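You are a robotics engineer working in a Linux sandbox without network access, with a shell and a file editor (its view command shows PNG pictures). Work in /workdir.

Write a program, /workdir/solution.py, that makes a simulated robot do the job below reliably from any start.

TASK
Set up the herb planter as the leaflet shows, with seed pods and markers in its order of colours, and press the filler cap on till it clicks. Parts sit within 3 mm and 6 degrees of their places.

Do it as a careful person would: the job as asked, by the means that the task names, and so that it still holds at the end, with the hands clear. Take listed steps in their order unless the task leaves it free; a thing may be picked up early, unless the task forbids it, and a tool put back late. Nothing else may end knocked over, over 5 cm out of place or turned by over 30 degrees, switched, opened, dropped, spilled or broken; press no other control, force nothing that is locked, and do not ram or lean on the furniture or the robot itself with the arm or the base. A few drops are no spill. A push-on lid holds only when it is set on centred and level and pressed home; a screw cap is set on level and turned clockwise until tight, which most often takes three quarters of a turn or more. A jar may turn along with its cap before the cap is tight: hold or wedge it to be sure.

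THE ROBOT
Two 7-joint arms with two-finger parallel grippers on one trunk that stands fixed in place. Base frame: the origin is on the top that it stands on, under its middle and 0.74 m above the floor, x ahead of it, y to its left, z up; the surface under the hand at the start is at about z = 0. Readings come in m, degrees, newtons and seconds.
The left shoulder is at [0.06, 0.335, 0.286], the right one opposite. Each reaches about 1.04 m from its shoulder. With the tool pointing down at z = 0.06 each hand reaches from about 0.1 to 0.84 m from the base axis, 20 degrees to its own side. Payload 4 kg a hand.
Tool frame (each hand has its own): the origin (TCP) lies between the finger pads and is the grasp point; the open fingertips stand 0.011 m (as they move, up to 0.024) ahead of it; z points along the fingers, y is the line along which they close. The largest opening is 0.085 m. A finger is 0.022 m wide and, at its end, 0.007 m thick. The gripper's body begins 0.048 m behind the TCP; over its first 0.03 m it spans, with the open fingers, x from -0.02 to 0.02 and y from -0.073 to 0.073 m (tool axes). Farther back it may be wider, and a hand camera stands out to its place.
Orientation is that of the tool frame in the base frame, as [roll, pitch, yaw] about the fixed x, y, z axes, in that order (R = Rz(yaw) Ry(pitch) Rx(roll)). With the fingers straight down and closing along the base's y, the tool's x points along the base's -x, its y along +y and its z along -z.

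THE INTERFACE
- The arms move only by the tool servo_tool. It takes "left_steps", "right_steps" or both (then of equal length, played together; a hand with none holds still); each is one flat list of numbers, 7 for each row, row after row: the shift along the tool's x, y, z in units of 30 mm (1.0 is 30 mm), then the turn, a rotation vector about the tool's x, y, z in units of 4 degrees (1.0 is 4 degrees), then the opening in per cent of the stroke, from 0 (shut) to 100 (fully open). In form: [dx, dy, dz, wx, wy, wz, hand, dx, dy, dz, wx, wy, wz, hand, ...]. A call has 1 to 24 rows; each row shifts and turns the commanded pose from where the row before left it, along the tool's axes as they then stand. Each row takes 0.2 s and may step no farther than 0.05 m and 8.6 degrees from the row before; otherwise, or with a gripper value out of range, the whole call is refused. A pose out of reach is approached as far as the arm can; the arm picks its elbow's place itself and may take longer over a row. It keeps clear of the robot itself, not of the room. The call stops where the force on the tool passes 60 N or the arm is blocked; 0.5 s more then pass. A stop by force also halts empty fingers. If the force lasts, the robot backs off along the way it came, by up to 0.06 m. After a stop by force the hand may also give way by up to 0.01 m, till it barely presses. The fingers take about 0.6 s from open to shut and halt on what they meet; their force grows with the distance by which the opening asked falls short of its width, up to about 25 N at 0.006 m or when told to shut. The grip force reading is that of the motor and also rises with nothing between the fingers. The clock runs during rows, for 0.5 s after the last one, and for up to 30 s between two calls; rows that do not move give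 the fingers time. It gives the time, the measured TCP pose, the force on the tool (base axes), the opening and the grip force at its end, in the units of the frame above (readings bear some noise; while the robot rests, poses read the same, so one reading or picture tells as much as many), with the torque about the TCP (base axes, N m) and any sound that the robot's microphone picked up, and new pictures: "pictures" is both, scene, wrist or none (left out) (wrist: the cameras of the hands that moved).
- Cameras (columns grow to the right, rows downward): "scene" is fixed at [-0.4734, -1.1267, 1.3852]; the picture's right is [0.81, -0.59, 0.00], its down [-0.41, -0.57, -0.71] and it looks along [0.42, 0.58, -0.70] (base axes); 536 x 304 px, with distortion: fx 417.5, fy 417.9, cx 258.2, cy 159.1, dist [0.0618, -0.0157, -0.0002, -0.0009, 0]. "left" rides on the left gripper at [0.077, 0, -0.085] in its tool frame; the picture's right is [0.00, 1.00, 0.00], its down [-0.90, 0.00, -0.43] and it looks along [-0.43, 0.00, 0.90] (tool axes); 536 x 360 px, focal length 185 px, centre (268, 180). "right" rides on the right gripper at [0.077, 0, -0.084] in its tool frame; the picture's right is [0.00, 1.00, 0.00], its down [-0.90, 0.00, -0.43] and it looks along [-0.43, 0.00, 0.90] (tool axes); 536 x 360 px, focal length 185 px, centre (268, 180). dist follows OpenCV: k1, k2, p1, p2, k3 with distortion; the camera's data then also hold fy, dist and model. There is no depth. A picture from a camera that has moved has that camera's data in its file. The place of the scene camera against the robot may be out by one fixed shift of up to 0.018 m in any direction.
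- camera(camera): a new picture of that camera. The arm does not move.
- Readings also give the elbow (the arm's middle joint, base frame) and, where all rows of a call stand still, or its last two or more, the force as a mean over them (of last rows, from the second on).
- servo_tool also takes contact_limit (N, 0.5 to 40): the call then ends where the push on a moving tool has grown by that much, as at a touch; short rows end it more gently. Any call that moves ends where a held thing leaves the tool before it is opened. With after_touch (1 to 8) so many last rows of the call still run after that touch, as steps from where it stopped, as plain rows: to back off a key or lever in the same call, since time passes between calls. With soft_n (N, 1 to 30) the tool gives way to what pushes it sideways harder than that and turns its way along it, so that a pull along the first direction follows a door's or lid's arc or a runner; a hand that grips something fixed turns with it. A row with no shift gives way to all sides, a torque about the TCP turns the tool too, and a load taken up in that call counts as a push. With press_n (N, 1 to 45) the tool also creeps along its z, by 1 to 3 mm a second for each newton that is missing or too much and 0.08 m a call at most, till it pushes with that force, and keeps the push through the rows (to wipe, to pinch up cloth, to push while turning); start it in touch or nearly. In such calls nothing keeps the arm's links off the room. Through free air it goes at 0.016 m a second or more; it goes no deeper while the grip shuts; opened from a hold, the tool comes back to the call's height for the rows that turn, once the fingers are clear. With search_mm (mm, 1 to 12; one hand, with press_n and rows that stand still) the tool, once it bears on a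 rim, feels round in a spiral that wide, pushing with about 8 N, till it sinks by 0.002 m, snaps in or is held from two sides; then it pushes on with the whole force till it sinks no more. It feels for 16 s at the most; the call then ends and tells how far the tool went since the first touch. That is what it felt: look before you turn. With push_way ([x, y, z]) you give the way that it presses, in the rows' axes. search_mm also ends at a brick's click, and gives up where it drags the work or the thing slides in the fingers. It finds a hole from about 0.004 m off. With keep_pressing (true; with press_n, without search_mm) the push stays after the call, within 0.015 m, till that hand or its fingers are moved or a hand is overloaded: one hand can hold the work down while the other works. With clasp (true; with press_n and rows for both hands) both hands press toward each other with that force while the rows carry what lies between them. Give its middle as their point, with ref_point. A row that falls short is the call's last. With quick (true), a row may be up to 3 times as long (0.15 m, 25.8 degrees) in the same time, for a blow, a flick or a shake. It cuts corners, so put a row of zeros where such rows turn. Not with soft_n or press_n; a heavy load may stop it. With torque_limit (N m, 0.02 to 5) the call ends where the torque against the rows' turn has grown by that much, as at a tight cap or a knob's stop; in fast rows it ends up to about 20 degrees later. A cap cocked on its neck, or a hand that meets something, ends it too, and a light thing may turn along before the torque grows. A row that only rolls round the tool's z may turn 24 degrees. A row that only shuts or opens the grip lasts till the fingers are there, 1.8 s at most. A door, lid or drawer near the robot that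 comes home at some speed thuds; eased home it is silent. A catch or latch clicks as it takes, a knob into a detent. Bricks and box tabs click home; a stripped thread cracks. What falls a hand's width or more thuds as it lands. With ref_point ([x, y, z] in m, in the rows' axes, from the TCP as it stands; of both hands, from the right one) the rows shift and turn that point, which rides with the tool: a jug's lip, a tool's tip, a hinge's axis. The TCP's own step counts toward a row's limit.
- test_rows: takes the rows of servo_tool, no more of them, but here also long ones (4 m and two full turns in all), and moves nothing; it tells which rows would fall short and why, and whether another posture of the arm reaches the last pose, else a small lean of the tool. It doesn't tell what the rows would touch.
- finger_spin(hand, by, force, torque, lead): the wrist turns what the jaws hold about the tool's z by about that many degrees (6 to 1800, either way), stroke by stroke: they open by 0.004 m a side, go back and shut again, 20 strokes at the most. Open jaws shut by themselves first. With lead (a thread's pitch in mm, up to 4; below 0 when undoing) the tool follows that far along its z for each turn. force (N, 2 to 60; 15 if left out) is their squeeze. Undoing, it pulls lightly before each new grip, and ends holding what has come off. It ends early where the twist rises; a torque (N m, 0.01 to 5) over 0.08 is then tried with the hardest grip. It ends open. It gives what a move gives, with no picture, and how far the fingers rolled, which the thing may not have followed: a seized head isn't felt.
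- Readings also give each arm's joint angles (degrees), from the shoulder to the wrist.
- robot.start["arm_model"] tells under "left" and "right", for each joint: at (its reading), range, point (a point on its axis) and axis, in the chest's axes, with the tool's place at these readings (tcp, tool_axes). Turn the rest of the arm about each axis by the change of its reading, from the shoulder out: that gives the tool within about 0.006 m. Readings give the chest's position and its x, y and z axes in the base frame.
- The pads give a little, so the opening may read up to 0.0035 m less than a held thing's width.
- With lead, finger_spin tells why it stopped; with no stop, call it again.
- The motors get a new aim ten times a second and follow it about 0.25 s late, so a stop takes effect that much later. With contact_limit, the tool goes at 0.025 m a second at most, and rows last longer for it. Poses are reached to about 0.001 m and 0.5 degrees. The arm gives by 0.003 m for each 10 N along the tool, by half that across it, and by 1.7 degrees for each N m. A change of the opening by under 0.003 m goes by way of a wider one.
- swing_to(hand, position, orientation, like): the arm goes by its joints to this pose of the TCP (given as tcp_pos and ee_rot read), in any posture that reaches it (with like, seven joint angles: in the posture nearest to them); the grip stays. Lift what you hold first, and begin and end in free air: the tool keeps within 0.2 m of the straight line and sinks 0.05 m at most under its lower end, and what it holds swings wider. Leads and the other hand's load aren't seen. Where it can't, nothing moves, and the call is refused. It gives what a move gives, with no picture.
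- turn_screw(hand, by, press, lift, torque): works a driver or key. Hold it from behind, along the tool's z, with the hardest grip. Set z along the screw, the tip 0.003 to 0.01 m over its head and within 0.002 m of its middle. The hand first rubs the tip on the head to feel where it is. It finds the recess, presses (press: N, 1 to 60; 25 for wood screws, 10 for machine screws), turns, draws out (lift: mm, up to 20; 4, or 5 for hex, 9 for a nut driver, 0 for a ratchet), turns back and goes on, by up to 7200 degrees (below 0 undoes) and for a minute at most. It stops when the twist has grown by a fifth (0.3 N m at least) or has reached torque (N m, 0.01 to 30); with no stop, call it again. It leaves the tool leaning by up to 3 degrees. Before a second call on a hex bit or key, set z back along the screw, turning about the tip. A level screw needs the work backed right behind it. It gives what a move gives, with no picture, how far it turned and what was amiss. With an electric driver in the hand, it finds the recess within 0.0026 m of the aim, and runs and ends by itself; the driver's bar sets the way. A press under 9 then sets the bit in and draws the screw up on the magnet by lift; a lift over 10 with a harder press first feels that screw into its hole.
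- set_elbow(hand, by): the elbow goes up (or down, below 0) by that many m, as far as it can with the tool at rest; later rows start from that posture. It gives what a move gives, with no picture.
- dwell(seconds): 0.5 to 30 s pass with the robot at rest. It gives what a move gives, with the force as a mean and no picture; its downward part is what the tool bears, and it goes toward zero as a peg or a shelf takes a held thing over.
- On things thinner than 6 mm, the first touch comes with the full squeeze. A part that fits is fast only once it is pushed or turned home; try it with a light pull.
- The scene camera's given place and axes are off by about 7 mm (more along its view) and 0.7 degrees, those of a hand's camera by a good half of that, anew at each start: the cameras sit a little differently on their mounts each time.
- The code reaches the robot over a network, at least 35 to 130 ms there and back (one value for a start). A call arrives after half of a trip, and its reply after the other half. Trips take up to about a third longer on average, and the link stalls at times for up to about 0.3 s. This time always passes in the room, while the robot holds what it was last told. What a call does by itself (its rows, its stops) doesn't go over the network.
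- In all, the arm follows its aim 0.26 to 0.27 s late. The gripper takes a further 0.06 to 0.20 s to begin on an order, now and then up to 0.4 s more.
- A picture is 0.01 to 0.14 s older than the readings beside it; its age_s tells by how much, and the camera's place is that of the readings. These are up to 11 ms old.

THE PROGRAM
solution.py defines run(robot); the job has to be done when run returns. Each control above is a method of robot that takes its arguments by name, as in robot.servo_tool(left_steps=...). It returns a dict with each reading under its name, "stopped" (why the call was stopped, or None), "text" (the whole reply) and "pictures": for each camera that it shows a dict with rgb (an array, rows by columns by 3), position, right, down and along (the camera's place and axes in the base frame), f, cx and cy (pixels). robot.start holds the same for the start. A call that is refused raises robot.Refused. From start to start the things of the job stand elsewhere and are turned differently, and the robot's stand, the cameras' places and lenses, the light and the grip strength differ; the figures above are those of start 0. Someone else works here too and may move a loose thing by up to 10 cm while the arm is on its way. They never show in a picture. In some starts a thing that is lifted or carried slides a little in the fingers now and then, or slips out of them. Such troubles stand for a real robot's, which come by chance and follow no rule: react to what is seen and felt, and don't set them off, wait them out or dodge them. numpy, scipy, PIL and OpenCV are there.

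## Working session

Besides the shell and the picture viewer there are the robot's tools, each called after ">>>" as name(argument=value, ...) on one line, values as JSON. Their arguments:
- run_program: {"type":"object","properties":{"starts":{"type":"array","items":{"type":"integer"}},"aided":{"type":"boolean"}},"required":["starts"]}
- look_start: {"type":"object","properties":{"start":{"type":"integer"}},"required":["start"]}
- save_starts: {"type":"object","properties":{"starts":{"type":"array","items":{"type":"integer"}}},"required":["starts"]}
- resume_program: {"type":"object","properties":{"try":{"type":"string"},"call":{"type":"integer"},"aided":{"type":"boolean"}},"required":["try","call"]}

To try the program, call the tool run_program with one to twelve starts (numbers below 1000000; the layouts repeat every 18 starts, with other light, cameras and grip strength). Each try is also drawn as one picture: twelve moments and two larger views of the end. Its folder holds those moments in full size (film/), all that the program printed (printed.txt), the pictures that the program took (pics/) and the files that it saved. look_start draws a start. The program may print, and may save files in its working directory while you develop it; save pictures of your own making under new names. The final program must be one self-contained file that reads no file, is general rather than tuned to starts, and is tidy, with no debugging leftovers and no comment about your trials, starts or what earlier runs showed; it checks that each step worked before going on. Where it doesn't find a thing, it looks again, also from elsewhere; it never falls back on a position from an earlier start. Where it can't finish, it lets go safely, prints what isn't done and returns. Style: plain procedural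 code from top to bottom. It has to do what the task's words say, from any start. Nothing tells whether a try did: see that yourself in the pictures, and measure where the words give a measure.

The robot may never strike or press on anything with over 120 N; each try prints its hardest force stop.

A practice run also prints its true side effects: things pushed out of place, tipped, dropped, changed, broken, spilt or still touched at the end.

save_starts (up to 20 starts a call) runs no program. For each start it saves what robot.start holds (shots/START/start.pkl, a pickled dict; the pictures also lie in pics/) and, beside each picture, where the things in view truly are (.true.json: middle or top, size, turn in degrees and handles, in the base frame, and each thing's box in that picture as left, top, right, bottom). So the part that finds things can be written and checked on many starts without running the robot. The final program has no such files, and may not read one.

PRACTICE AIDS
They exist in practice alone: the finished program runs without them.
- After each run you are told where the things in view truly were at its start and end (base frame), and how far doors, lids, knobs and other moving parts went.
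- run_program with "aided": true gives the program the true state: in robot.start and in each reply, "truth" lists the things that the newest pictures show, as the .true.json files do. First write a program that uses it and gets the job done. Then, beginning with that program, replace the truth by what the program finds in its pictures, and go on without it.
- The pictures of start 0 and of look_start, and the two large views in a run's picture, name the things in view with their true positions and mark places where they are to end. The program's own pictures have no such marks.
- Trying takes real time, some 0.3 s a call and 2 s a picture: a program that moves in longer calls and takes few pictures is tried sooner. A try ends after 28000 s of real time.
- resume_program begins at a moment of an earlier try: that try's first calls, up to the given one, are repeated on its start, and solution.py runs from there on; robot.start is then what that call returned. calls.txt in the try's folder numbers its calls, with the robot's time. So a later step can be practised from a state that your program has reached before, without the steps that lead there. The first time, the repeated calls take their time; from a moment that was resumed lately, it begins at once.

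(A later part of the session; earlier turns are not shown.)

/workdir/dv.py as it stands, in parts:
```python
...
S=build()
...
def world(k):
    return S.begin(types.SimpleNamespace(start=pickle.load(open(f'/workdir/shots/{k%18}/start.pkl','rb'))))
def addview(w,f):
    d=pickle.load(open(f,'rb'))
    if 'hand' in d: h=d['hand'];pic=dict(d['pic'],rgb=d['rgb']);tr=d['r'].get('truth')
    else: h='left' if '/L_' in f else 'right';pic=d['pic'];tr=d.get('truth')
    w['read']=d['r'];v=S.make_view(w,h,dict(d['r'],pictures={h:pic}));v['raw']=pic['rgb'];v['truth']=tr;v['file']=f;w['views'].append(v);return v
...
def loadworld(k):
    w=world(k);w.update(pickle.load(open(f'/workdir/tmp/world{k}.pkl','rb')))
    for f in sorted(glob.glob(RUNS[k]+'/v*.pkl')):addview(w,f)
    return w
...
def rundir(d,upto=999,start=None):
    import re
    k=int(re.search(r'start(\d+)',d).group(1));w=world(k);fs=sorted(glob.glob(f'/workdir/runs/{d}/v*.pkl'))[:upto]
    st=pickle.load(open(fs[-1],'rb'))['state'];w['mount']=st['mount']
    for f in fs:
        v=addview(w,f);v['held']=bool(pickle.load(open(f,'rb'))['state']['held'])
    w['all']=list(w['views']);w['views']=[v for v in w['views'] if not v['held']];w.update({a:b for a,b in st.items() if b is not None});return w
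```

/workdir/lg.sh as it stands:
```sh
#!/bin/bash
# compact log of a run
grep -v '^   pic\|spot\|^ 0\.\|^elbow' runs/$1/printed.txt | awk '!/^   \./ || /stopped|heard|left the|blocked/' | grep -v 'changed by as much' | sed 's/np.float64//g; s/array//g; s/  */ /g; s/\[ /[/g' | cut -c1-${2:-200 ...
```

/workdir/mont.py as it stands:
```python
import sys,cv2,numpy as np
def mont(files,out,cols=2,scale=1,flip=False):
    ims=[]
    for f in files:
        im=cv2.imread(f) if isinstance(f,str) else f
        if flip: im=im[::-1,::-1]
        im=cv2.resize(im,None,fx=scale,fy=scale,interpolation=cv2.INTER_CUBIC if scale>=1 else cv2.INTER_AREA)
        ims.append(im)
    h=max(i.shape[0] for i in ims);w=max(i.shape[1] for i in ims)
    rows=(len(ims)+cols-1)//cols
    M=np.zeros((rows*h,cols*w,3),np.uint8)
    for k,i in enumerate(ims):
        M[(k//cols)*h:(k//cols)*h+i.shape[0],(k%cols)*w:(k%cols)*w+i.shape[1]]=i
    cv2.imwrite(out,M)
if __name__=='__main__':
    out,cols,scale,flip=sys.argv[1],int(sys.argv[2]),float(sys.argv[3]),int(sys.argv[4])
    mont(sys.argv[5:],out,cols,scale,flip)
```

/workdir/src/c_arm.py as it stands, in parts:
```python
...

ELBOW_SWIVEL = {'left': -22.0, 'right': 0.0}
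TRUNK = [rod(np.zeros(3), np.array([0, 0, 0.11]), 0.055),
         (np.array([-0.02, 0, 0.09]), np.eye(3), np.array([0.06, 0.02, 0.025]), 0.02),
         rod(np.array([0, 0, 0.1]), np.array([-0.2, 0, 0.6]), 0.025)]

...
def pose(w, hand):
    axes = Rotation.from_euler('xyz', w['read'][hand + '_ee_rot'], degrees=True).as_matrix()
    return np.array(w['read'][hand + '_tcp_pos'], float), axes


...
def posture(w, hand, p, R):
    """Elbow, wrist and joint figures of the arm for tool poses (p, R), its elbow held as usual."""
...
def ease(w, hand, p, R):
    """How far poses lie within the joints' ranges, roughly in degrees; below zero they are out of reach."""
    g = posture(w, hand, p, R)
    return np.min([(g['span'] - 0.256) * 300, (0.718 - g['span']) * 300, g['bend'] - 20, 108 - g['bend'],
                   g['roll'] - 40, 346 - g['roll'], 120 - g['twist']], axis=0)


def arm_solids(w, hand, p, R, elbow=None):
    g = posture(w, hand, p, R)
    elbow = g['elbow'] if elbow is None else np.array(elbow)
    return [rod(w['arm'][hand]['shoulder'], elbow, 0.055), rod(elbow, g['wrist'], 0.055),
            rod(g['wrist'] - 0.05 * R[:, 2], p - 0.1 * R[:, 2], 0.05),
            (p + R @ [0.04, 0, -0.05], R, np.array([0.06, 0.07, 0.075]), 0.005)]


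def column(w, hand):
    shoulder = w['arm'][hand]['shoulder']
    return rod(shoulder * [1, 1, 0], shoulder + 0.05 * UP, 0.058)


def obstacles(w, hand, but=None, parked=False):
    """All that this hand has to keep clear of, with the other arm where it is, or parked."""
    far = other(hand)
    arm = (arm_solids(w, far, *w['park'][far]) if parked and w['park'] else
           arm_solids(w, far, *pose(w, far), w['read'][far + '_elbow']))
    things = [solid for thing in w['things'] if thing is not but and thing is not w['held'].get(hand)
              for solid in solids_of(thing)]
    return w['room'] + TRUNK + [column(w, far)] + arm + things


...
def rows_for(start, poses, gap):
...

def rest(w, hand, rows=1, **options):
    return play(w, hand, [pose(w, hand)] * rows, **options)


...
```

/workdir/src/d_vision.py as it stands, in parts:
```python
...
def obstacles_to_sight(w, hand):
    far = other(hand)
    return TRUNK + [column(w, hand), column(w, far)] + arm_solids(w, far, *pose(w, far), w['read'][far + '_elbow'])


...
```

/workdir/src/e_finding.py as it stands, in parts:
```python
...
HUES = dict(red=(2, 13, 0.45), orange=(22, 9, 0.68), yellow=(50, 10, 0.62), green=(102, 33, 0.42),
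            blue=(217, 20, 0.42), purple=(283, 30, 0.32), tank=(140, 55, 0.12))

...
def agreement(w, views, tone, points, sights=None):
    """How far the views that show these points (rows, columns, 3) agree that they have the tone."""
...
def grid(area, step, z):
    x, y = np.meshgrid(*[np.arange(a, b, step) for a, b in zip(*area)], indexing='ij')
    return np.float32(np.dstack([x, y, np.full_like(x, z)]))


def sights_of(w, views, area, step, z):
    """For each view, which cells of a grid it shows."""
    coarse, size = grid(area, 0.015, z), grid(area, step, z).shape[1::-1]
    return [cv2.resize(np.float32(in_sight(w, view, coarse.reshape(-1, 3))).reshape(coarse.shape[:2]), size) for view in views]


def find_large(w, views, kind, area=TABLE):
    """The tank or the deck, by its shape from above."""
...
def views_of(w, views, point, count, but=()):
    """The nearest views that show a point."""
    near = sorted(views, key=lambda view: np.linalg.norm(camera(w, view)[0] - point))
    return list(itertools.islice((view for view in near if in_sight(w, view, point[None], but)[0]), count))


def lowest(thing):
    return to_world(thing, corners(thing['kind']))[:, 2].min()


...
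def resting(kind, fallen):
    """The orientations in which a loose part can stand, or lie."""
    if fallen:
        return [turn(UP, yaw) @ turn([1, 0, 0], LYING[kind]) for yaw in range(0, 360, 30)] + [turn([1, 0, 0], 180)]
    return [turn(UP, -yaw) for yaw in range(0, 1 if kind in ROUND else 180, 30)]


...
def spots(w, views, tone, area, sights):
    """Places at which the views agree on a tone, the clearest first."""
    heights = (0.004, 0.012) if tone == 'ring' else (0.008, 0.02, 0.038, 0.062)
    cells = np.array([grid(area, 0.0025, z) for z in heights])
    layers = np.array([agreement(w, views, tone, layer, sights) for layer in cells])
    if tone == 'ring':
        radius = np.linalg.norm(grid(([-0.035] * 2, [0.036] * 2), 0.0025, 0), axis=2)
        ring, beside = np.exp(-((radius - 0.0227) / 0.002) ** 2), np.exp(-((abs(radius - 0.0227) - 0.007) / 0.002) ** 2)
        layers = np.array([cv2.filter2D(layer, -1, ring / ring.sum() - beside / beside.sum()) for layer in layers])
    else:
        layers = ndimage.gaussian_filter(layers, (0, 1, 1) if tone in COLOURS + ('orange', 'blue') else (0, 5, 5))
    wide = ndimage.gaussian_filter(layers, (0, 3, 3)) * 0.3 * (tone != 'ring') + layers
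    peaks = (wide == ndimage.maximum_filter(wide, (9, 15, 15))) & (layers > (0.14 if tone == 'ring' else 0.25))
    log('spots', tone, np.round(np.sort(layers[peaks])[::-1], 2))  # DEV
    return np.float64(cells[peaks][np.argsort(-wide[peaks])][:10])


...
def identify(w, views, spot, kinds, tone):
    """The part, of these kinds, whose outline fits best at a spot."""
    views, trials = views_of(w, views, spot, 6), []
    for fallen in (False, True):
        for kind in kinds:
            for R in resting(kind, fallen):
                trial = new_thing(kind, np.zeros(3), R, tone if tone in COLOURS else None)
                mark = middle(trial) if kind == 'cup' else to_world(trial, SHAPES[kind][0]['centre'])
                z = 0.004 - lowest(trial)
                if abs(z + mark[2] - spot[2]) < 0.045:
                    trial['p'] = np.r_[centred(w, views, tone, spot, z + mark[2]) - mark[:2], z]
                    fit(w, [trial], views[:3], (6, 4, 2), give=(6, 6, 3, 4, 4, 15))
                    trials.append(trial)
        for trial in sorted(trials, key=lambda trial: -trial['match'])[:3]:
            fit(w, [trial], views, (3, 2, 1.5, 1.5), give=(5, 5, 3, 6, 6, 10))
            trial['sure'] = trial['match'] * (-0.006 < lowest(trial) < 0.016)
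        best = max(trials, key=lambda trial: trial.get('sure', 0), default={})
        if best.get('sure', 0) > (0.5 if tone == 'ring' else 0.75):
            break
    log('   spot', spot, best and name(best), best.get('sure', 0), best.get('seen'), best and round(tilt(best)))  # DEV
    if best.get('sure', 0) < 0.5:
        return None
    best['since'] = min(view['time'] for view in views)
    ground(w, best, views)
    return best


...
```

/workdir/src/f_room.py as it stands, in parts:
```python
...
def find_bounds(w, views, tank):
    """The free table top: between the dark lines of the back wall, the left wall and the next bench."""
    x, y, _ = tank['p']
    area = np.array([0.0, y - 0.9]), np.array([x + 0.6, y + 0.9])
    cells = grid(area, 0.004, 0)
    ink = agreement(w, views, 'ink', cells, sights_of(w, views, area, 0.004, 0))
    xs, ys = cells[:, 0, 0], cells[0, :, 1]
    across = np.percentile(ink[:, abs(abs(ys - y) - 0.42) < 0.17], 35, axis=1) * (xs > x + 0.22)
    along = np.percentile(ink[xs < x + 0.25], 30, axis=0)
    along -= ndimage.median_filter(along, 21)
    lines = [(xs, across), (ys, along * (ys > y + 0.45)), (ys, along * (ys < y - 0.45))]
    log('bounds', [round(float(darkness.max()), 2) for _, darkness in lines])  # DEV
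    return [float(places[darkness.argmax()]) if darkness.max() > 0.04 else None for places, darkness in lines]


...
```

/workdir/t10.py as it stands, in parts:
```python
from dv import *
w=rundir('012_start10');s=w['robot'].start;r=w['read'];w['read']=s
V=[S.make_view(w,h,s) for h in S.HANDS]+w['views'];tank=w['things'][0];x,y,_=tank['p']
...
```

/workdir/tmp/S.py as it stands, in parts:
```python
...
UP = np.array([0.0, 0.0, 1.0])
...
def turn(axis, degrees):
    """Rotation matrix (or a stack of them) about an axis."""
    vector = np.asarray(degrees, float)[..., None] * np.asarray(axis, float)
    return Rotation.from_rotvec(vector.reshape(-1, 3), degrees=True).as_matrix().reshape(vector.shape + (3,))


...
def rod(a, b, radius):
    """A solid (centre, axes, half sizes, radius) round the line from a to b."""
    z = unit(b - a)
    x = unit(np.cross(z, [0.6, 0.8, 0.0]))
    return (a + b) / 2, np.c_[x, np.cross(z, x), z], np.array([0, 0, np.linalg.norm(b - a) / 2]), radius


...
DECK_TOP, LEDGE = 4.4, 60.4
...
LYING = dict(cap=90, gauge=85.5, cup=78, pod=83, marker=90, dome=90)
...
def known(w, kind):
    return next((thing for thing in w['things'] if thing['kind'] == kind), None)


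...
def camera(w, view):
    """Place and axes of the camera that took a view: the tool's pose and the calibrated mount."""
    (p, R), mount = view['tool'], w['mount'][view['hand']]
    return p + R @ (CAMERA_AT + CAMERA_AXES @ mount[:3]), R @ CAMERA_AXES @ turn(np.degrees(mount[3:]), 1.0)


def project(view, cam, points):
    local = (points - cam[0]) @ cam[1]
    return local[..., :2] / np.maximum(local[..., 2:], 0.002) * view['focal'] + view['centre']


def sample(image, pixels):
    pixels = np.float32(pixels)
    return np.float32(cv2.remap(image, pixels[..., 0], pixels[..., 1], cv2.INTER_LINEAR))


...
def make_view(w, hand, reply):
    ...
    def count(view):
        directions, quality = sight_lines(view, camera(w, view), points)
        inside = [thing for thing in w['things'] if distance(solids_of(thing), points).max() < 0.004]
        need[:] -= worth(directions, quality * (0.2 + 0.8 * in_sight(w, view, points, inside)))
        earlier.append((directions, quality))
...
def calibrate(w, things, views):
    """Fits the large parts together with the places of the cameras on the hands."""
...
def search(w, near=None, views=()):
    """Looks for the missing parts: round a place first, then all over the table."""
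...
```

```bash
cd /workdir && ./lg.sh 012_start4 170 | head -120; cat sim0.py; cat t9.py
```

```text
calibrate [('tank', [0.3668, -0.1723, 0.0], 0.0, 0.86)] [1.1 -1. 1. -0.4 2.5 3.2] [0.8 5.3 2.2 -0.9 -7.6 5.6]
bounds [0.25, 0.17, 0.43]
order (0, 1, 2, 3) 9.6028 8.0694
survey 412 views 27 need 0.3541
calibrate [('deck', [0.3296, 0.0934, 0.0088], 0.1, 0.96), ('tank', [0.3668, -0.1722, 0.0], 0.0, 0.81)] [-0.7 1.6 0.7 -0. 3.2 4.9] [0.9 4.8 2.1 -2.2 -8. 5.9]
 AUDIT deck [-0.4 -0.6 0.3] tilt 0/0; green pod [0.1 0. 0. ] tilt 0/0; green marker [-0.1 -0.2 -0.9] tilt 0/0; purple pod [0. -0. 0.] tilt 0/0; purple marker [-0.1 0.2 -0
PICK deck right lean 10 total 3.0 [0.3296 0.0934 0.0088] tilt 0 goal -108
 AUDIT deck [-0.3 -0.5 0.2] tilt 0/0 
 AUDIT deck [-0.4 -0.5 0.2] tilt 0/0 
PUT deck score 1.5 [0.3668 -0.1722 0.0604]
 hold deck match 0.93 285 first 0.93 shift [0.1 0. -0.5] [-0.1 -0.1 0. ]
 AUDIT deck [-0.1 -0.1 0.5] tilt 0/0; deck [0.1 -0.1 1. ] tilt 0/0 
 hold deck match 0.94 285 first 0.94 shift [0. -0. -0.] [0. -0. -0.]
 AUDIT deck [0.4 -0.3 1.3] tilt 0/0; deck [0.4 -0.3 1.3] tilt 0/0 
 lower ((0.0), 0) [-0.6 -0.5 0.4]
survey 4 views 2 need 0.0557
calibrate [('deck', [0.3679, -0.1736, 0.0611], 0.4, 0.93), ('tank', [0.3686, -0.1736, 0.0], 0.0, 0.69)] [0. 0. 0. 0. 0. 0.] [0.9 2.3 0.7 -8.2 -1.5 5. ]
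 AUDIT deck [1.9 -0.6 0.6] tilt 0/0 
PICK cap left lean -10 total 2.7 [0.4785 0.2207 0.008 ] tilt 0 goal -108
PUT cap score 1.2 [0.4063 -0.2484 0.0588]
 hold cap match 0.76 22 first 0.76 shift [-0.5 0. -1. ] [-0. -0.1 -0. ]
 hold cap match 0.71 22 first 0.71 shift [1.5 0. -1.4] [-0. -0.1 -0. ]
 lower ((0.0), 0) [0.2 -1. 5.3]
 lower ((-1.2), 0) [0.2 -1.7 5.5]
 lower ((1.2), 0) [0. 0.5 1.2]
 . l 265.9 n 6 p [0.405 -0.246 0.09 ] err [-0.5 -0.5 -1.5] 0.3 sw -27 roll 146 q7 38.5 F [-3.4, 2.5, 15.2] w 0.0277 {'press_n': 14, 'push_way': [-0.17880221511634964, -0.
CONFIRM cap ('0.74 61', ([-1. , 0.7, -0.4]), 0.1)
PICK gauge left lean 10 total 3.2 [0.6432 0.096 0. ] tilt 0 goal -108
PUT gauge score 1.6 [0.4076 -0.0984 0.0148]
 hold gauge match 0.48 27 first 0.48 shift [-0.1 -0.1 -0.7] [0. -0.2 -0. ]
 hold gauge match 0.16 27 first 0.16 shift [-0.1 -0. -0.1] [0. -0.3 -0. ]
 lower ((0.0), 0) [0.2 0. 50.8]
 lower ((-1.2), 0) [0.5 0.3 1.2]
CONFIRM gauge ('0.62 54', ([0.8, 0.5, -0.3]), 0.2)
PICK cup left lean 0 total 3.0 [0.1974 -0.1947 -0. ] tilt 0 goal -108
 AUDIT cup [-0.2 -1.6 -0.3] tilt 0/0 
 AUDIT cup [-0.7 -1.1 -0.3] tilt 0/0 
PUT cup score 1.3 [0.3714 -0.0655 0.0185]
 hold cup match 0.69 46 first 0.69 shift [-0.6 -0. 1.9] [0.1 0.4 0. ]
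 AUDIT cup [-1.1 -1.2 0.3] tilt 0/0; cup [-0.6 -0.6 -1.6] tilt 1/0 
 hold cup match 0.62 42 first 0.47 shift [-16.4 0. 3.5] [0. -14.7 -0. ]
 AUDIT cup [-0.4 -0.2 -0.8] tilt 0/0; cup [5.8 6.2 -5.2] tilt 15/0 
 lower ((0.0), 0) [-0.8 -0.3 37.6]
 lower ((-1.2), 0) [-1.1 -0.7 37.8]
 lower ((1.2), 0) [1.6 1. 37.2]
 lower ((0.0), -1.0) [0.4 -0.7 37.9]
 lower ((0.0), 1.0) [-0.4 0.5 37.5]
 lower ((-1.2), -1.0) [0. -2.3 38.5]
 lower ((-1.2), 1.0) [-1.5 -0.8 37.8]
 lower ((1.2), -1.0) [1.9 0.3 37.2]
 lower ((1.2), 1.0) [0.4 1.3 37.1]
 lower ((-2.4), 0) [-1.5 -1.3 38. ]
 lower ((2.4), 0) [1.7 1.7 36.8]
 lower ((-2.4), -1.0) [-1.1 -2.2 38.2]
 lower ((-2.4), 1.0) [-2.4 -0.8 38. ]
 lower ((2.4), -1.0) [2.2 1.6 36.7]
 lower ((2.4), 1.0) [1.9 2.7 36.1]
 lower ((-3.5999999999999996), 0) [-3.2 -3.1 38.5]
 lower ((3.5999999999999996), 0) [1.4 2.4 36.3]
 lower ((-3.5999999999999996), -1.0) [-1.8 -3.4 38.7]
 lower ((-3.5999999999999996), 1.0) [-3.6 -2.2 38.4]
 lower ((3.5999999999999996), -1.0) [3.3 2.4 36.3]
 lower ((3.5999999999999996), 1.0) [2. 3.5 35.7]
PUT cup score 1.7 [0.3714 -0.0655 0.0185]
 hold cup match 0.63 49 first 0.63 shift [-1.7 0. -0.9] [0. -3.2 -0. ]
 AUDIT cup [-7.5 -2. -8.2] tilt 0/17; cup [-7.7 -2. -7.8] tilt 3/17 
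 hold cup match 0.63 51 first 0.63 shift [-0.3 0. -0.4] [0. -0.8 0. ]
 AUDIT cup [-7.3 -2.3 -8.4] tilt 0/21; cup [-7.3 -2.4 -8.1] tilt 1/21 
 lower ((0.0), 0) [-0.6 0.3 36.5]
 lower ((-1.2), 0) [1. 0.5 36.8]
 lower ((1.2), 0) [-1.6 0.5 35.9]
 lower ((0.0), -1.0) [-1.4 1.8 36. ]
 lower ((0.0), 1.0) [-0. -1.5 36.4]
 lower ((-1.2), -1.0) [0.9 1.1 37. ]
 lower ((-1.2), 1.0) [1.7 -0.3 37.1]
 lower ((1.2), -1.0) [-1.7 0.8 35.8]
 lower ((1.2), 1.0) [-1.3 -0.7 35.8]
 lower ((-2.4), 0) [2.6 0.5 37.5]
 lower ((2.4), 0) [-2.5 -1.3 35.3]
 lower ((-2.4), -1.0) [1.3 1.6 37. ]
 lower ((-2.4), 1.0) [2.4 -1. 37.4]
 lower ((2.4), -1.0) [-2.1 0.6 35.2]
 lower ((2.4), 1.0) [-2.4 -2.2 35.3]
 lower ((-3.5999999999999996), 0) [3.4 0.8 37.7]
 lower ((3.5999999999999996), 0) [-4.1 -0.4 34.4]
 lower ((-3.5999999999999996), -1.0) [2.5 1.3 37.2]
 lower ((-3.5999999999999996), 1.0) [2.6 -0.7 37.5]
 lower ((3.5999999999999996), -1.0) [-3.4 0.6 34.8]
 lower ((3.5999999999999996), 1.0) [-3.7 -1.2 34.6]
PUT cup score 1.6 [0.3714 -0.0655 0.0185]
 hold cup match 0.60 50 first 0.60 shift [0.2 -0. 0.6] [-0. 0.1 0. ]
 AUDIT cup [1.7 8.5 -7.9] tilt 0/24; cup [1.6 8.3 -8.4] tilt 0/24 
 hold cup match 0.63 52 first 0.63 shift [-0. -0. 0.] [-0. -0. -0.]
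 AUDIT cup [1.5 8.4 -8.5] tilt 0/24; cup [1.6 8.4 -8.6] tilt 0/24 
 lower ((0.0), 0) [0.7 0.3 35.7]
 lower ((-1.2), 0) [-0.2 -1.2 36.4]
 lower ((1.2), 0) [0.7 1.6 35.4]
 lower ((0.0), -1.0) [0.3 -0.1 35.9]
 lower ((0.0), 1.0) [-1.2 0.1 35.9]
 lower ((-1.2), -1.0) [0.6 -1.4 36.6]
 lower ((-1.2), 1.0) [-1.5 -0.8 36.2]
 lower ((1.2), -1.0) [1.1 1.5 35.1]
 lower ((1.2), 1.0) [-1.4 1.4 35.5]
 lower ((-2.4), 0) [0. -2.8 37.1]
 lower ((2.4), 0) [0.9 2.3 34.8]
 lower ((-2.4), -1.0) [-0.3 -3.5 37.4]
 lower ((-2.4), 1.0) [-2. -2.5 36.7]
 lower ((2.4), -1.0) [1.4 1.9 35.1]
 lower ((2.4), 1.0) [-0.3 2. 34.9]
 lower ((-3.5999999999999996), 0) [-0.3 -3.5 37.6]
 lower ((3.5999999999999996), 0) [1.1 3.6 34.1]
 lower ((-3.5999999999999996), -1.0) [-0.3 -2.9 37. ]
 lower ((-3.5999999999999996), 1.0) [-2.1 -2.6 37. ]
 lower ((3.5999999999999996), -1.0) [1.9 3.2 34.3]
 lower ((3.5999999999999996), 1.0) [-0.6 3.3 34.1]
PUT FAILED True
PUT cup score 1.7 [0.1963 -0.1961 -0. ]
 hold cup match 0.59 50 first 0.59 shift [0.2 0. 0.2] [0. 0.1 0. ]
 AUDIT cup [3.3 7.8 -9.2] tilt 0/26; cup [3.2 7.6 -9.3] tilt 0/26 
 hold cup match 0.58 50 first 0.58 shift [-0.1 0. 0.2] [0. 0. 0.]
# kinematic stand-in for the robot, to check planning offline
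import pickle,numpy as np,types
from scipy.spatial.transform import Rotation
def make(S,k):
    s=pickle.load(open(f'/workdir/shots/{k}/start.pkl','rb'));rb=types.SimpleNamespace(start=s,Refused=ValueError)
    W=S.begin(rb);st=dict(s);st['pictures']={h:s['pictures'][h] for h in S.HANDS}
    def put(h,p,R):
        st[h+'_tcp_pos']=p.tolist();st[h+'_ee_rot']=Rotation.from_matrix(R).as_euler('xyz',degrees=True).tolist()
        g=S.posture(W,h,p,R);st[h+'_elbow']=g['elbow'].tolist();q=list(st[h+'_joint angles']);q[6]=round(float((g['roll']-180)*(1 if h=='right' else -1)));st[h+'_joint angles']=q
    def servo_tool(**kw):
        for h in S.HANDS:
            if h+'_steps' in kw:
                W['read']=st;p,R=S.pose(W,h);rows=np.reshape(kw[h+'_steps'],(-1,7));assert len(rows)<=24
                for r in rows:
                    assert np.linalg.norm(r[:3])*0.03<=0.05 and np.linalg.norm(r[3:6])*4<=8.6,r
                    p=p+R@r[:3]*0.03;R=R@Rotation.from_rotvec(r[3:6]*4,degrees=True).as_matrix()
                put(h,p,R);st['t']=round(st['t']+0.2*len(rows)+0.6,1);st[h+'_gripper_width']=round(rows[-1,6]*0.00085,4)
        return {k:v for k,v in st.items() if k!='arm_model'}
    def swing(hand,**kw):
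        W['read']=st;put(hand,*S.pose(W,hand));return {k:v for k,v in st.items() if k!='arm_model'}
    rb.servo_tool=servo_tool;rb.swing_to=swing;rb.set_elbow=swing
    return rb
from dv import *
w=world(0);w['mount'],w['things']=pickle.load(open('tmp/cal0.pkl','rb'));w['things']=w['things'][:1]
S.log=lambda *a:print(*a)
ims=[]
for f,kind,zt,wd,spin,col in[('L_hold_deck','deck',8,8,90,None),('L_over_cap','cap',9,28,0,None),('L_over_gauge','gauge',52,14,0,None),('R_over_cup','cup',50,40,0,None),('R_hold_marker','marker',27,4,0,'green'),('R_over_marker','marker',27,4,0,'green'),('R_over_dome','dome',20,47.5,0,None)]:
    v=addview(w,f'runs/009_start0/{f}.pkl');h=v['hand'];R=S.pointing_down(spin)
    t=S.new_thing(kind,[0,0,0],np.eye(3),col);t['hold']=(np.array([0,0,S.fingertip(wd/1000)+zt/1000]),R.T);w['held']={h:t};w['truth']=v['truth'] or []
    S.measure_hold(w,h,v);ims.append(draw(w,v,[t],4,(S.middle(t),220)))
mont(ims,'tmp/a.png',4)
```

View /workdir/start0/pics/000_scene.png

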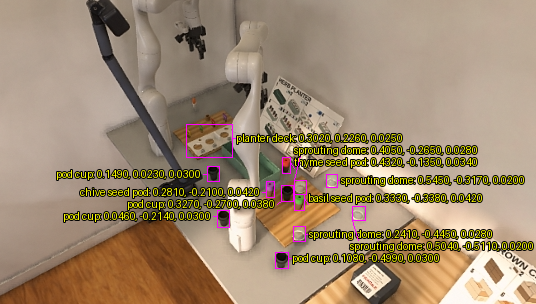

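```bash
cd /workdir && ./lg.sh 012_start4 150 | tail -n +121 | grep -v '^ lower ((-\?[123]' | grep -v AUDIT | head -130; cat runs/012_start4/calls.txt | head -5; ls runs/012_start4 | grep -v pkl
```

```text
 lower ((0.0), 0) [-0.6 0.2 -6.2]
survey 45 views 13 need 0.1261
PICK cup left lean 0 total 3.0 [0.187 -0.2178 -0. ] tilt 0 goal -108
PUT cup score 1.3 [0.3714 -0.0655 0.0185]
 hold cup match 0.70 44 first 0.70 shift [-0.7 0.1 1.7] [0. 0.6 -0. ]
 hold cup match 0.64 41 first 0.49 shift [-16.2 0. 3. ] [0. -15.1 -0. ]
 lower ((0.0), 0) [0.4 -0.2 37.7]
 lower ((0.0), -1.0) [0.9 1.2 37.6]
 lower ((0.0), 1.0) [-1.3 -0.8 37.7]
CONFIRM cup ('0.89 66', ([1.2, -0.3, -0.5]), 0.5)
PICK cup right lean 10 total 2.9 [0.4743 -0.2183 -0. ] tilt 0 goal -42
PUT cup score 1.3 [0.3717 -0.1315 0.0185]
 hold cup match 0.84 72 first 0.84 shift [-0.3 0.4 0.1] [0.1 -0.1 -0. ]
 hold cup match 0.69 73 first 0.69 shift [0.3 0.1 -0. ] [0. 0.6 -0. ]
 lower ((0.0), 0) [-0.6 -0.6 -0.9]
CONFIRM cup ('0.82 58', ([0.4, -0.2, -0.2]), 0.2)
PICK cup left lean -10 total 2.9 [0.2255 -0.2834 -0. ] tilt 0 goal 42
PUT cup score 1.3 [0.3721 -0.2155 0.0185]
 hold cup match 0.82 42 first 0.82 shift [-1.8 0.1 2.3] [0.1 -2.2 0. ]
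 hold cup match 0.81 42 first 0.81 shift [-0.6 0. 0.3] [0. -0.2 0. ]
 lower ((0.0), 0) [0.1 -1. -2. ]
CONFIRM cup ('0.90 68', ([0.8, -1.4, -0.7]), 0.5)
PICK cup right lean 10 total 2.7 [0.315 -0.371 0.008] tilt 0 goal 108
PUT cup score 1.4 [0.3724 -0.2815 0.0185]
 hold cup match 0.87 73 first 0.87 shift [-0.8 0.2 0.5] [0.2 -0.5 -0. ]
 hold cup match 0.67 72 first 0.67 shift [0.4 0.1 -0.3] [0.1 0.6 -0. ]
 lower ((0.0), 0) [0.4 0.4 0.4]
CONFIRM cup ('0.88 58', ([0.1, -0.2, 0.2]), 0.1)
PICK green pod right lean 0 total 2.9 [0.4661 -0.49 0.008 ] tilt 0 goal -108
PUT green pod score 1.2 [0.3714 -0.0655 0.0214]
 hold green pod match 0.76 82 first 0.76 shift [0.5 0.4 -0.4] [0.1 -0.4 0. ]
 hold green pod match 0.73 83 first 0.73 shift [1.6 0.1 0.1] [0.1 1.7 0. ]
 lower ((0.0), 0) [0. -0.4 1.1]
CONFIRM green pod ('0.77 31', ([-0.6, 1.2, 0.3]), 0.0)
PICK purple pod right lean 0 total 2.8 [0.482 -0.547 0.008] tilt 0 goal -42
PUT purple pod score 1.1 [0.3717 -0.1315 0.0214]
 hold purple pod match 0.76 80 first 0.76 shift [-0.1 0.2 -0.8] [0.1 -0.6 -0. ]
 hold purple pod match 0.69 81 first 0.69 shift [1.3 0.1 -0.2] [0.1 1.2 0. ]
 lower ((0.0), 0) [0.4 -0. 1.5]
CONFIRM purple pod ('0.84 31', ([-0.9, -0.7, 0.2]), 0.1)
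PICK yellow pod right lean 10 total 2.8 [0.6002 -0.4615 0. ] tilt 0 goal 42
PUT yellow pod score 1.2 [0.3721 -0.2155 0.0214]
 hold yellow pod match 0.80 90 first 0.80 shift [-0.9 0.3 -0.4] [0.1 -0. -0. ]
 hold yellow pod match 0.68 92 first 0.68 shift [0.6 0.1 0.1] [0.1 1. -0. ]
 lower ((0.0), 0) [-0.4 -0.5 0.8]
CONFIRM yellow pod ('0.78 31', ([-0.8, 0.2, 0. ]), 0.1)
PICK red pod right lean 10 total 2.6 [0.2599 -0.4572 0.008 ] tilt 0 goal 108
PUT red pod score 1.2 [0.3724 -0.2815 0.0214]
 hold red pod match 0.81 91 first 0.81 shift [-1.3 0.5 -0.9] [0.1 -1.5 -0. ]
 hold red pod match 0.68 91 first 0.68 shift [-0.3 0.1 0. ] [0. -0.4 -0. ]
 lower ((0.0), 0) [0.2 -0.5 1.7]
CONFIRM red pod ('0.72 41', ([-0.2, -0.7, 0.3]), 0.1)
PICK green marker right lean 0 total 3.4 [0.3009 0.1918 0.008 ] tilt 0 goal -108
PUT green marker score 1.7 [0.3284 -0.0657 0.065 ]
 hold green marker match 0.55 13 first 0.55 shift [-0.2 0.1 -0.4] [0. 0.1 0.1]
 hold green marker match 0.60 11 first 0.60 shift [0.2 0.1 -0.2] [0. -0. 0.]
 lower ((0.0), 0) [0.1 0.2 12.1]
CONFIRM green marker ('0.79 38', ([0.9, 1.2, -0. ]), 0.1)
PICK yellow marker right lean 0 total 3.2 [0.2308 0.1965 0.008 ] tilt 0 goal 42
PUT yellow marker score 1.5 [0.3291 -0.2157 0.065 ]
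 hold yellow marker match 0.52 11 first 0.52 shift [-0.2 0.1 -0.1] [0. 0. 0.1]
 hold yellow marker match 0.50 11 first 0.50 shift [-0.3 0.1 -0.2] [0. 0.1 0.1]
 lower ((0.0), 0) [-1. 0.3 12.8]
 lower ((0.0), -1.0) [-0.9 0.4 10. ]
 lower ((0.0), 1.0) [1.1 0.3 13.8]
CONFIRM yellow marker ('0.65 38', ([0.1, 1.7, 0.1]), 0.1)
PICK purple marker left lean 0 total 3.4 [0.4409 0.1822 0.008 ] tilt 0 goal -42
PUT purple marker score 1.7 [0.3287 -0.1317 0.065 ]
 hold purple marker match 0.00 0 first 0.00 shift [0. 0. 0.] [-0. -0. 0.]
 hold purple marker match 0.00 0 first 0.00 shift [0. 0. 0.] [-0. -0. 0.]
 lower ((0.0), 0) [0.1 -0.1 13.3]
CONFIRM purple marker ('0.81 38', ([0.2, 1.2, -0.1]), 0.0)
PICK red marker left lean 10 total 3.2 [0.3708 0.187 0.008 ] tilt 0 goal 108
PUT red marker score 1.7 [0.3294 -0.2817 0.065 ]
 hold red marker match 0.51 8 first 0.51 shift [0. 0. 0.1] [0. -0. 0.]
 hold red marker match 0.48 8 first 0.48 shift [-0.3 0. -0. ] [0. 0.1 0. ]
 lower ((0.0), 0) [-0.8 -0.1 12.9]
 lower ((0.0), -1.0) [-0.8 0.6 11.4]
 lower ((0.0), 1.0) [1. -0.5 14.1]
CONFIRM red marker ('0.79 39', ([-0.4, 1.5, -0.1]), 0.1)
PICK dome right lean 0 total 3.2 [0.4062 -0.6057 0.0093] tilt 12 goal -108
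GONE dome [0.2227 -0.6854 0. ] False
survey 42 views 5 need 0.0149
PICK dome right lean 0 total 3.3 [0.405 -0.6063 0.0068] tilt 17 goal -108
PUT dome score 1.6 [0.3714 -0.0655 0.0679]
 hold dome match 0.52 191 first 0.52 shift [0.9 0.4 0.1] [-0.2 1.6 -0. ]
 hold dome match 0.59 191 first 0.59 shift [0.5 0.3 -0.8] [-0.1 1. 0. ]
 lower ((0.0), 0) [1. 0.3 11.8]
CONFIRM dome ('0.53 167', ([0.4, 1.9, 0.1]), 0.4)
PICK dome right lean 0 total 3.1 [0.583 -0.5571 0. ] tilt 0 goal -42
PUT dome score 1.4 [0.3717 -0.1315 0.0679]
 hold dome match 0.63 194 first 0.63 shift [0.8 0.6 -0.9] [-0.3 0.7 -0. ]
 hold dome match 0.62 195 first 0.62 shift [0.4 0.2 -0.6] [-0.1 0.8 -0. ]
 lower ((0.0), 0) [0.1 0.4 1.7]
CONFIRM dome ('0.67 175', ([-0.3, -0.8, -0.2]), 0.7)
PICK dome right lean 10 total 3.1 [0.3932 -0.4018 0.008 ] tilt 0 goal 108
PUT dome score 1.6 [0.3724 -0.2815 0.0679]
 hold dome match 0.56 188 first 0.56 shift [1. 0.5 -2. ] [-0.3 0.7 0. ]
 hold dome match 0.55 187 first 0.55 shift [0.2 0.1 -0.3] [-0.1 0.4 0. ]
 lower ((0.0), 0) [0.2 0.3 1.7]
CONFIRM dome ('0.55 170', ([-1. , 0. , 0.4]), 0.3)
PICK dome right lean 10 total 3.0 [0.2208 -0.6849 0. ] tilt 0 goal 42
PUT dome score 1.4 [0.3721 -0.2155 0.0679]
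 hold dome match 0.61 188 first 0.61 shift [2. 0.5 -1.9] [-0.3 0.9 0. ]
 hold dome match 0.61 188 first 0.61 shift [0.1 0.2 -0.2] [-0.1 0. 0. ]
 lower ((0.0), 0) [0.2 0.2 11.3]
CONFIRM dome ('0.61 167', ([0. , -0.2, -0.3]), 0.5)
END t 1565.8 calls 1118 pics 151
 
1 1.9 s servo_tool
2 2.8 s servo_tool
3 4.6 s servo_tool
4 5.4 s servo_tool
5 9.8 s servo_tool
calls.txt
film
film.png
pics
printed.txt
solution.py
```

```bash
cd /workdir && cat x1.py | head -40; grep -n "short\|reach" runs/013_start10/printed.txt | head -8 | cut -c1-400
```

```text
def run(robot):
    w=begin(robot);w['room']=[half_space(UP*CRUISE,UP)]
    def probe(h,poses,tag):
        r=robot.test_rows(**{h+'_steps':rows_for(pose(w,h),poses,w['gap'][h])});print('TEST',tag,{k:v for k,v in r.items() if k!='pictures'})
    travel(w,'right',*ring_pose(w,'right',-55,0.33,0.34));print(w['read']['right_elbow'])
    travel(w,'left',np.array([0.25,0.0,0.25]),pointing_down(180+0-30))
    for yaw in(225,135,45):
        R=pointing_down(yaw);travel(w,'left',np.array([0.1,-0.08,0.25]),R);print(w['read']['left_elbow'],w['read']['right_elbow'])
        for z in(0.25,0.08):
            probe('left',[(np.array([0.06,-0.1-0.01*k,z]),R) for k in range(20)],f'yaw {yaw} z {z} y=-.1-.01k')
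        probe('left',[(np.array([0.28-0.01*k,-0.33,0.08]),R) for k in range(20)],f'yaw {yaw} x=.28-.01k')
    R=pointing_down(180);travel(w,'left',np.array([0.3,0.0,0.25]),R)
    for yaw in(180,90):
        R=pointing_down(yaw-40);travel(w,'left',np.array([0.28,0.05,0.25]),R)
        probe('left',[(np.array([0.24-0.01*k,0.0,0.07]),R) for k in range(20)],f'trunk yaw {yaw-40} x=.24-.01k')
    travel(w,'left',np.array([0.38,0.33,0.3]),pointing_down(196))
    R=pointing_down(180);travel(w,'left',np.array([0.36,0.3,0.2]),R)
    probe('left',[(np.array([0.36-0.01*k,0.3,0.07]),R) for k in range(20)],f'own x=.36-.01k')
    for yaw in(270,320,340,355,370):
        print('YAW',yaw);travel(w,'left',np.array([0.366,0.227,0.17]),pointing_down(yaw))
    print(' '*2500)
15:TEST yaw 225 z 0.25 y=-.1-.01k {'stopped': None, 'text': "left hand would fall short: row 14, 15, 16, 17, 18, 19, 20 (row 14: the arm would meet the robot's body; short by 0.009 m and 0.0 degrees; no clear posture reaches the last pose from here)", 'left hand would fall short': "row 14, 15, 16, 17, 18, 19, 20 (row 14: the arm would meet the robot's body; short by 0.009 m and 0.0 degrees; no cle
16:TEST yaw 225 z 0.08 y=-.1-.01k {'stopped': None, 'text': "left hand would fall short: row 15, 16, 17, 18, 19, 20 (row 15: the arm would meet the robot's body; short by 0.013 m and 0.0 degrees; no clear posture reaches the last pose from here)", 'left hand would fall short': "row 15, 16, 17, 18, 19, 20 (row 15: the arm would meet the robot's body; short by 0.013 m and 0.0 degrees; no clear postu
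17:TEST yaw 225 x=.28-.01k {'stopped': None, 'text': 'left hand would fall short: row 13, 14, 15, 16, 17, 18, 19, 20 (row 13: the arm would meet the other arm; short by 0.011 m and 0.0 degrees; no clear posture reaches the last pose from here)', 'left hand would fall short': 'row 13, 14, 15, 16, 17, 18, 19, 20 (row 13: the arm would meet the other arm; short by 0.011 m and 0.0 degrees; no clear po
21:TEST yaw 135 z 0.25 y=-.1-.01k {'stopped': None, 'text': 'left hand would fall short: row 14, 15, 16, 17, 18, 19, 20 (row 14: the arm would meet the other arm; short by 0.01 m and 0.0 degrees; no clear posture reaches the last pose from here)', 'left hand would fall short': 'row 14, 15, 16, 17, 18, 19, 20 (row 14: the arm would meet the other arm; short by 0.01 m and 0.0 degrees; no clear postu
22:TEST yaw 135 z 0.08 y=-.1-.01k {'stopped': None, 'text': 'left hand would fall short: row 11, 12, 13, 14, 15, 16, 17, 18, 19, 20 (row 11: the arm would meet the other arm; short by 0.007 m and 0.0 degrees; no clear posture reaches the last pose from here)', 'left hand would fall short': 'row 11, 12, 13, 14, 15, 16, 17, 18, 19, 20 (row 11: the arm would meet the other arm; short by 0.007 m and 0
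23:TEST yaw 135 x=.28-.01k {'stopped': None, 'text': 'left hand would fall short: row 13, 14, 15, 16, 17, 18, 19, 20 (row 13: the arm would meet the other arm; short by 0.01 m and 0.0 degrees; no clear posture reaches the last pose from here)', 'left hand would fall short': 'row 13, 14, 15, 16, 17, 18, 19, 20 (row 13: the arm would meet the other arm; short by 0.01 m and 0.0 degrees; no clear post
28:TEST yaw 45 z 0.25 y=-.1-.01k {'stopped': None, 'text': 'left hand would fall short: row 14, 15, 16, 17, 18, 19, 20 (row 14: the arm would meet the other arm; short by 0.009 m and 0.0 degrees; no clear posture reaches the last pose from here)', 'left hand would fall short': 'row 14, 15, 16, 17, 18, 19, 20 (row 14: the arm would meet the other arm; short by 0.009 m and 0.0 degrees; no clear post
29:TEST yaw 45 z 0.08 y=-.1-.01k {'stopped': None, 'text': 'left hand would fall short: row 11, 12, 13, 14, 15, 16, 17, 18, 19, 20 (row 11: the arm would meet the other arm; short by 0.007 m and 0.0 degrees; no clear posture reaches the last pose from here)', 'left hand would fall short': 'row 11, 12, 13, 14, 15, 16, 17, 18, 19, 20 (row 11: the arm would meet the other arm; short by 0.007 m and 0.
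```

```bash
cd /workdir && grep "^TEST" runs/013_start10/printed.txt | cut -c1-170 | tail -5; python - <<'E'
import re
def sub(f,a,b,n=1):
    s=open(f).read();assert s.count(a)>=1,(f,a);open(f,'w').write(s.replace(a,b) if n==0 else s.replace(a,b,n))
f='src/c_arm.py'
sub(f,"g['roll'] - 40, 346 - g['roll']","g['roll'] - 25, 346 - g['roll']")
sub(f,'''def arm_solids(w, hand, p, R, elbow=None):
    g = posture(w, hand, p, R)
    elbow = g['elbow'] if elbow is None else np.array(elbow)
    return [rod(w['arm'][hand]['shoulder'], elbow, 0.055), rod(elbow, g['wrist'], 0.055),
            rod(g['wrist'] - 0.05 * R[:, 2], p - 0.1 * R[:, 2], 0.05),
''','''def arm_solids(w, hand, p, R, elbow=None, margin=0.0):
    g = posture(w, hand, p, R)
    elbow = g['elbow'] if elbow is None else np.array(elbow)
    return [column(w, hand, 0.6 * margin), rod(w['arm'][hand]['shoulder'] - 2 * margin * UP, elbow, 0.055 + 1.6 * margin),
            rod(elbow, g['wrist'], 0.055 + margin), rod(g['wrist'] - 0.05 * R[:, 2], p - 0.1 * R[:, 2], 0.05 + margin),
''')
sub(f,'''def column(w, hand):
    shoulder = w['arm'][hand]['shoulder']
    return rod(shoulder * [1, 1, 0], shoulder + 0.05 * UP, 0.058)''','''def column(w, hand, margin=0.0):
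    shoulder = w['arm'][hand]['shoulder']
    return rod(shoulder * [1, 1, 0], shoulder + 0.05 * UP, 0.058 + margin)''')
sub(f,'''    arm = (arm_solids(w, far, *w['park'][far]) if parked and w['park'] else
           arm_solids(w, far, *pose(w, far), w['read'][far + '_elbow']))''','''    arm = (arm_solids(w, far, *w['park'][far], margin=ARM_MARGIN) if parked and w['park'] else
           arm_solids(w, far, *pose(w, far), w['read'][far + '_elbow'], ARM_MARGIN))''')
sub(f,"TRUNK + [column(w, far)] + arm + things","TRUNK + arm + things")
sub(f,"ELBOW_SWIVEL = {'left': -22.0, 'right': 0.0}\n","ELBOW_SWIVEL = {'left': -22.0, 'right': 0.0}\n# The robot keeps its arms about this much farther apart than their size needs.\nARM_MARGIN = 0.025\n")
sub(f,'''def rest(w, hand''','''def reachable(w, hand, poses):
    """Asks the robot whether it would get through these poses."""
    rows = rows_for(pose(w, hand), poses, w['gap'][hand])
    return 'would fall short' not in w['robot'].test_rows(**{hand + '_steps': rows})['text']


def rest(w, hand''')
f='src/d_vision.py'
sub(f,"[column(w, hand), column(w, far)] + arm_solids","[column(w, hand)] + arm_solids")
E
```

```text
TEST yaw 45 z 0.08 y=-.1-.01k {'stopped': None, 'text': 'left hand would fall short: row 11, 12, 13, 14, 15, 16, 17, 18, 19, 20 (row 11: the arm would meet the other arm;
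TEST yaw 45 x=.28-.01k {'stopped': None, 'text': 'left hand would fall short: row 11, 12, 13, 14, 15, 16, 17, 18, 19, 20 (row 11: the arm would meet the other arm; short 
TEST trunk yaw 140 x=.24-.01k {'stopped': None, 'text': "left hand would fall short: row 20 (row 20: the arm would meet the robot's body; short by 0.01 m and 0.0 degrees;
TEST trunk yaw 50 x=.24-.01k {'stopped': None, 'text': "left hand would fall short: row 19, 20 (row 19: the arm would meet the robot's body; short by 0.009 m and 0.0 degr
TEST own x=.36-.01k {'stopped': None, 'text': 'left hand would fall short: row 9, 10, 11, 12, 13, 14, 15, 16, 17, 18, 19, 20 (row 9: joint 4 at its end (1 is at the shoul
```

```bash
cd /workdir && python - <<'E'
def sub(f,a,b,n=1):
    s=open(f).read();assert s.count(a)>=1,(f,a);open(f,'w').write(s.replace(a,b) if n==0 else s.replace(a,b,n))
f='src/e_finding.py'
sub(f,"tank=(140, 55, 0.12))","tank=(140, 55, 0.12), wood=(30, 16, 0.25))")
sub(f,'''def sights_of(w, views, area, step, z):
    """For each view, which cells of a grid it shows."""
    coarse, size = grid(area, 0.015, z), grid(area, step, z).shape[1::-1]''','''def floor_at(w, points):
    """The height that loose parts rest on at these places: the table's, or the deck's once it is in the tank."""
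    deck = known(w, 'deck')
    if not deck or 'seat' not in deck:
        return np.zeros(points.shape[:-1])
    return (abs((points - deck['p']) @ deck['R'][:, :2]) < (0.146, 0.06)).all(-1) * (LEDGE + DECK_TOP) / 1000


def terrain(w, area, step, z):
    cells = grid(area, step, z)
    cells[..., 2] += floor_at(w, cells)
    return cells


def sights_of(w, views, area, step, z):
    """For each view, which cells of a grid it shows."""
    coarse, size = terrain(w, area, 0.015, z), grid(area, step, z).shape[1::-1]''')
sub(f,"cells = np.array([grid(area, 0.0025, z) for z in heights])","cells = np.array([terrain(w, area, 0.0025, z) for z in heights])")
sub(f,"views, trials = views_of(w, views, spot, 6), []","views, floor, trials = views_of(w, views, spot, 6), floor_at(w, spot), []")
sub(f,"z = 0.004 - lowest(trial)","z = floor + 0.004 - lowest(trial)")
sub(f,"(-0.006 < lowest(trial) < 0.016)","(-0.006 - floor / 2 < lowest(trial) - floor < 0.016 + floor / 3)")
sub(f,"        return [turn(UP, yaw) @ turn([1, 0, 0], LYING[kind]) for yaw in range(0, 360, 30)] + [turn([1, 0, 0], 180)]",
      "        return [turn(UP, yaw) @ turn([1, 0, 0], LYING[kind]) for yaw in range(0, 360, 30)] + [turn([1, 0, 0], 180)]")
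f='src/f_room.py'
sub(f,'''    ink = agreement(w, views, 'ink', cells, sights_of(w, views, area, 0.004, 0))
    xs, ys = cells[:, 0, 0], cells[0, :, 1]
    across = np.percentile(ink[:, abs(abs(ys - y) - 0.42) < 0.17], 35, axis=1) * (xs > x + 0.22)
    along = np.percentile(ink[xs < x + 0.25], 30, axis=0)
''','''    sights = sights_of(w, views, area, 0.004, 0)
    ink, seen = agreement(w, views, 'ink', cells, sights), np.sum(sights, 0) > 0.8
    xs, ys = cells[:, 0, 0], cells[0, :, 1]

    def darkness_of(rows, counted):
        return np.array([np.percentile(row[keep], 33) if keep.sum() > 30 else 0 for row, keep in zip(rows, counted)])
    across = darkness_of(ink, seen & (abs(abs(ys - y) - 0.42) < 0.17)) * (xs > x + 0.22)
    along = darkness_of(ink.T, seen.T & (xs < x + 0.33))
''')
open('src/f_room.py','a').write('''

def bare_places(w, views):
    """Places on the table top that are well clear of the wooden boards and holders."""
    cells = grid(w['table'], 0.01, 0)
    wood = agreement(w, views, 'wood', cells, sights_of(w, views, w['table'], 0.01, 0.002))
    clear = ndimage.maximum_filter(wood, 9, mode='constant', cval=1) < 0.35
    return np.float64(cells[::2, ::2][clear[::2, ::2]])
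''')
E
cat > t11.py <<'E'
from dv import *
S.log=lambda *a:print(*a)
ims=[]
for d,n in[('012_start10',14),('012_start4',10),('012_start0',10),('012_start13',10)]:
    import re
    k=int(re.search(r'start(\d+)',d).group(1));w=world(k);V=[S.make_view(w,h,w['robot'].start) for h in S.HANDS]
    for f in sorted(glob.glob(f'runs/{d}/v*.pkl'))[:9]:V.append(addview(w,f))
    w['views']=V;tank=S.find_large(w,V,'tank');w['things']=[tank];S.calibrate(w,[tank],V);b=S.find_bounds(w,V,tank);print(k,b,np.subtract(b,tank['p'][[0,1,1]]) if None not in b else '')
for k in range(16):
    w=loadworld(k);V=w['views'];tank=w['things'][0];w['things']=[tank];b=S.find_bounds(w,V,tank);print(k,b,np.subtract(b,tank['p'][[0,1,1]]) if None not in b else '')
    w=loadworld(k);t0=time.time();P=S.bare_places(w,V);cells=S.grid(w['table'],0.004,0)
    num=0;den=0
    for v,s in zip(V,S.sights_of(w,V,w['table'],0.004,0.002)):
        px=S.project(v,S.camera(w,v),cells);sh=S.sample(v['free'],px)*s;num=num+S.sample(v['rgb'],px)*sh[...,None];den=den+sh
    im=np.uint8(num/(den[...,None]+1e-3))[...,::-1].copy()
    for p in P:i,j=np.int32((p[:2]-w['table'][0])/0.004);im[i:i+1,j:j+1]=(255,0,0)
    ims.append(im[::-1,::-1].copy()[:194,:314])
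mont(ims,'tmp/a.png',4)
E
OMP_NUM_THREADS=1 timeout 500 python t11.py
```

```text
calibrate [('tank', [0.366, 0.2272, 0.0], 0.0, 0.82)] [-0.3  1.2 -0.2  0.2 -0.9  0.5] [ 0.7  2.   5.6 -6.6  5.1 -5.8]
bounds [0.21, 0.21, 0.45]
10 [0.7440000176429749, 0.8592469096183777, -0.40475308895111084] [ 0.378  0.632 -0.632]
calibrate [('tank', [0.3668, -0.1723, 0.0], 0.0, 0.86)] [ 1.1 -1.   1.  -0.4  2.5  3.2] [ 0.8  5.3  2.2 -0.9 -7.6  5.6]
bounds [0.25, 0.19, 0.42]
4 [0.7440000176429749, 0.4597247242927551, -0.8042752742767334] [ 0.3772  0.632  -0.632 ]
calibrate [('tank', [0.3166, -0.0223, 0.0], 0.0, 0.88)] [-1.  -1.5  1.5  0.4  1.2  1.5] [-2.   1.8 -6.1  1.1  7.  -5.3]
bounds [0.16, 0.17, 0.46]
0 [0.6919999718666077, 0.6096786856651306, -0.6583212614059448] [ 0.3754  0.632  -0.636 ]
calibrate [('tank', [0.3164, -0.0225, 0.0], 0.0, 0.85)] [-1.9 -1.   0.4  1.1 -1.8 -0.4] [-1.1 -1.6 -8.3  2.5  5.1 -1.4]
bounds [0.18, 0.15, 0.39]
13 [0.6919999718666077, 0.6134818196296692, -0.6585181951522827] [ 0.3756  0.636  -0.636 ]
bounds [0.16, 0.14, 0.38]
0 [0.6880000233650208, 0.6095284819602966, -0.6544715762138367] [ 0.3716  0.632  -0.632 ]
bounds [0.24, 0.16, 0.36]
1 [0.7440000176429749, 0.4599604606628418, -0.8040395379066467] [ 0.3771  0.632  -0.632 ]
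bounds [0.23, 0.16, 0.34]
2 [0.7440000176429749, 0.45991554856300354, -0.8040844798088074] [ 0.3772  0.632  -0.632 ]
bounds [0.2, 0.16, 0.35]
3 [0.7440000176429749, 0.45974621176719666, -0.8042538166046143] [ 0.3775  0.632  -0.632 ]
bounds [0.26, 0.19, 0.36]
4 [0.7440000176429749, 0.459724098443985, -0.8042759299278259] [ 0.3772  0.632  -0.632 ]
bounds [0.21, 0.15, 0.34]
5 [0.7440000176429749, 0.459952712059021, -0.8080472946166992] [ 0.3776  0.632  -0.636 ]
bounds [0.19, 0.16, 0.39]
6 [0.7400000095367432, 0.459795743227005, -0.8042042851448059] [ 0.3733  0.632  -0.632 ]
bounds [0.17, 0.15, 0.33]
7 [0.7400000095367432, 0.4595370590686798, -0.8044629693031311] [ 0.3738  0.632  -0.632 ]
bounds [0.25, 0.17, 0.35]
8 [0.7440000176429749, 0.4598625898361206, -0.8041374087333679] [ 0.3772  0.632  -0.632 ]
bounds [0.23, 0.18, 0.4]
9 [0.7440000176429749, 0.5094835162162781, -0.7545164823532104] [ 0.3776  0.632  -0.632 ]
bounds [0.23, 0.13, 0.39]
10 [0.7440000176429749, 0.8606301546096802, -0.40736985206604004] [ 0.3771  0.632  -0.636 ]
bounds [0.25, 0.17, 0.34]
11 [0.7440000176429749, 0.45999959111213684, -0.8040003776550293] [ 0.3776  0.632  -0.632 ]
bounds [0.24, 0.15, 0.34]
12 [0.7440000176429749, 0.4600895941257477, -0.8079103827476501] [ 0.3779  0.632  -0.636 ]
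bounds [0.2, 0.15, 0.34]
13 [0.6919999718666077, 0.6095025539398193, -0.6584974527359009] [ 0.3757  0.632  -0.636 ]
bounds [0.22, 0.13, 0.35]
14 [0.7440000176429749, 0.6599352359771729, -0.6080647706985474] [ 0.378  0.632 -0.636]
bounds [0.25, 0.17, 0.42]
15 [0.6919999718666077, 0.5094535946846008, -0.7585464119911194] [ 0.3751  0.632  -0.636 ]
```

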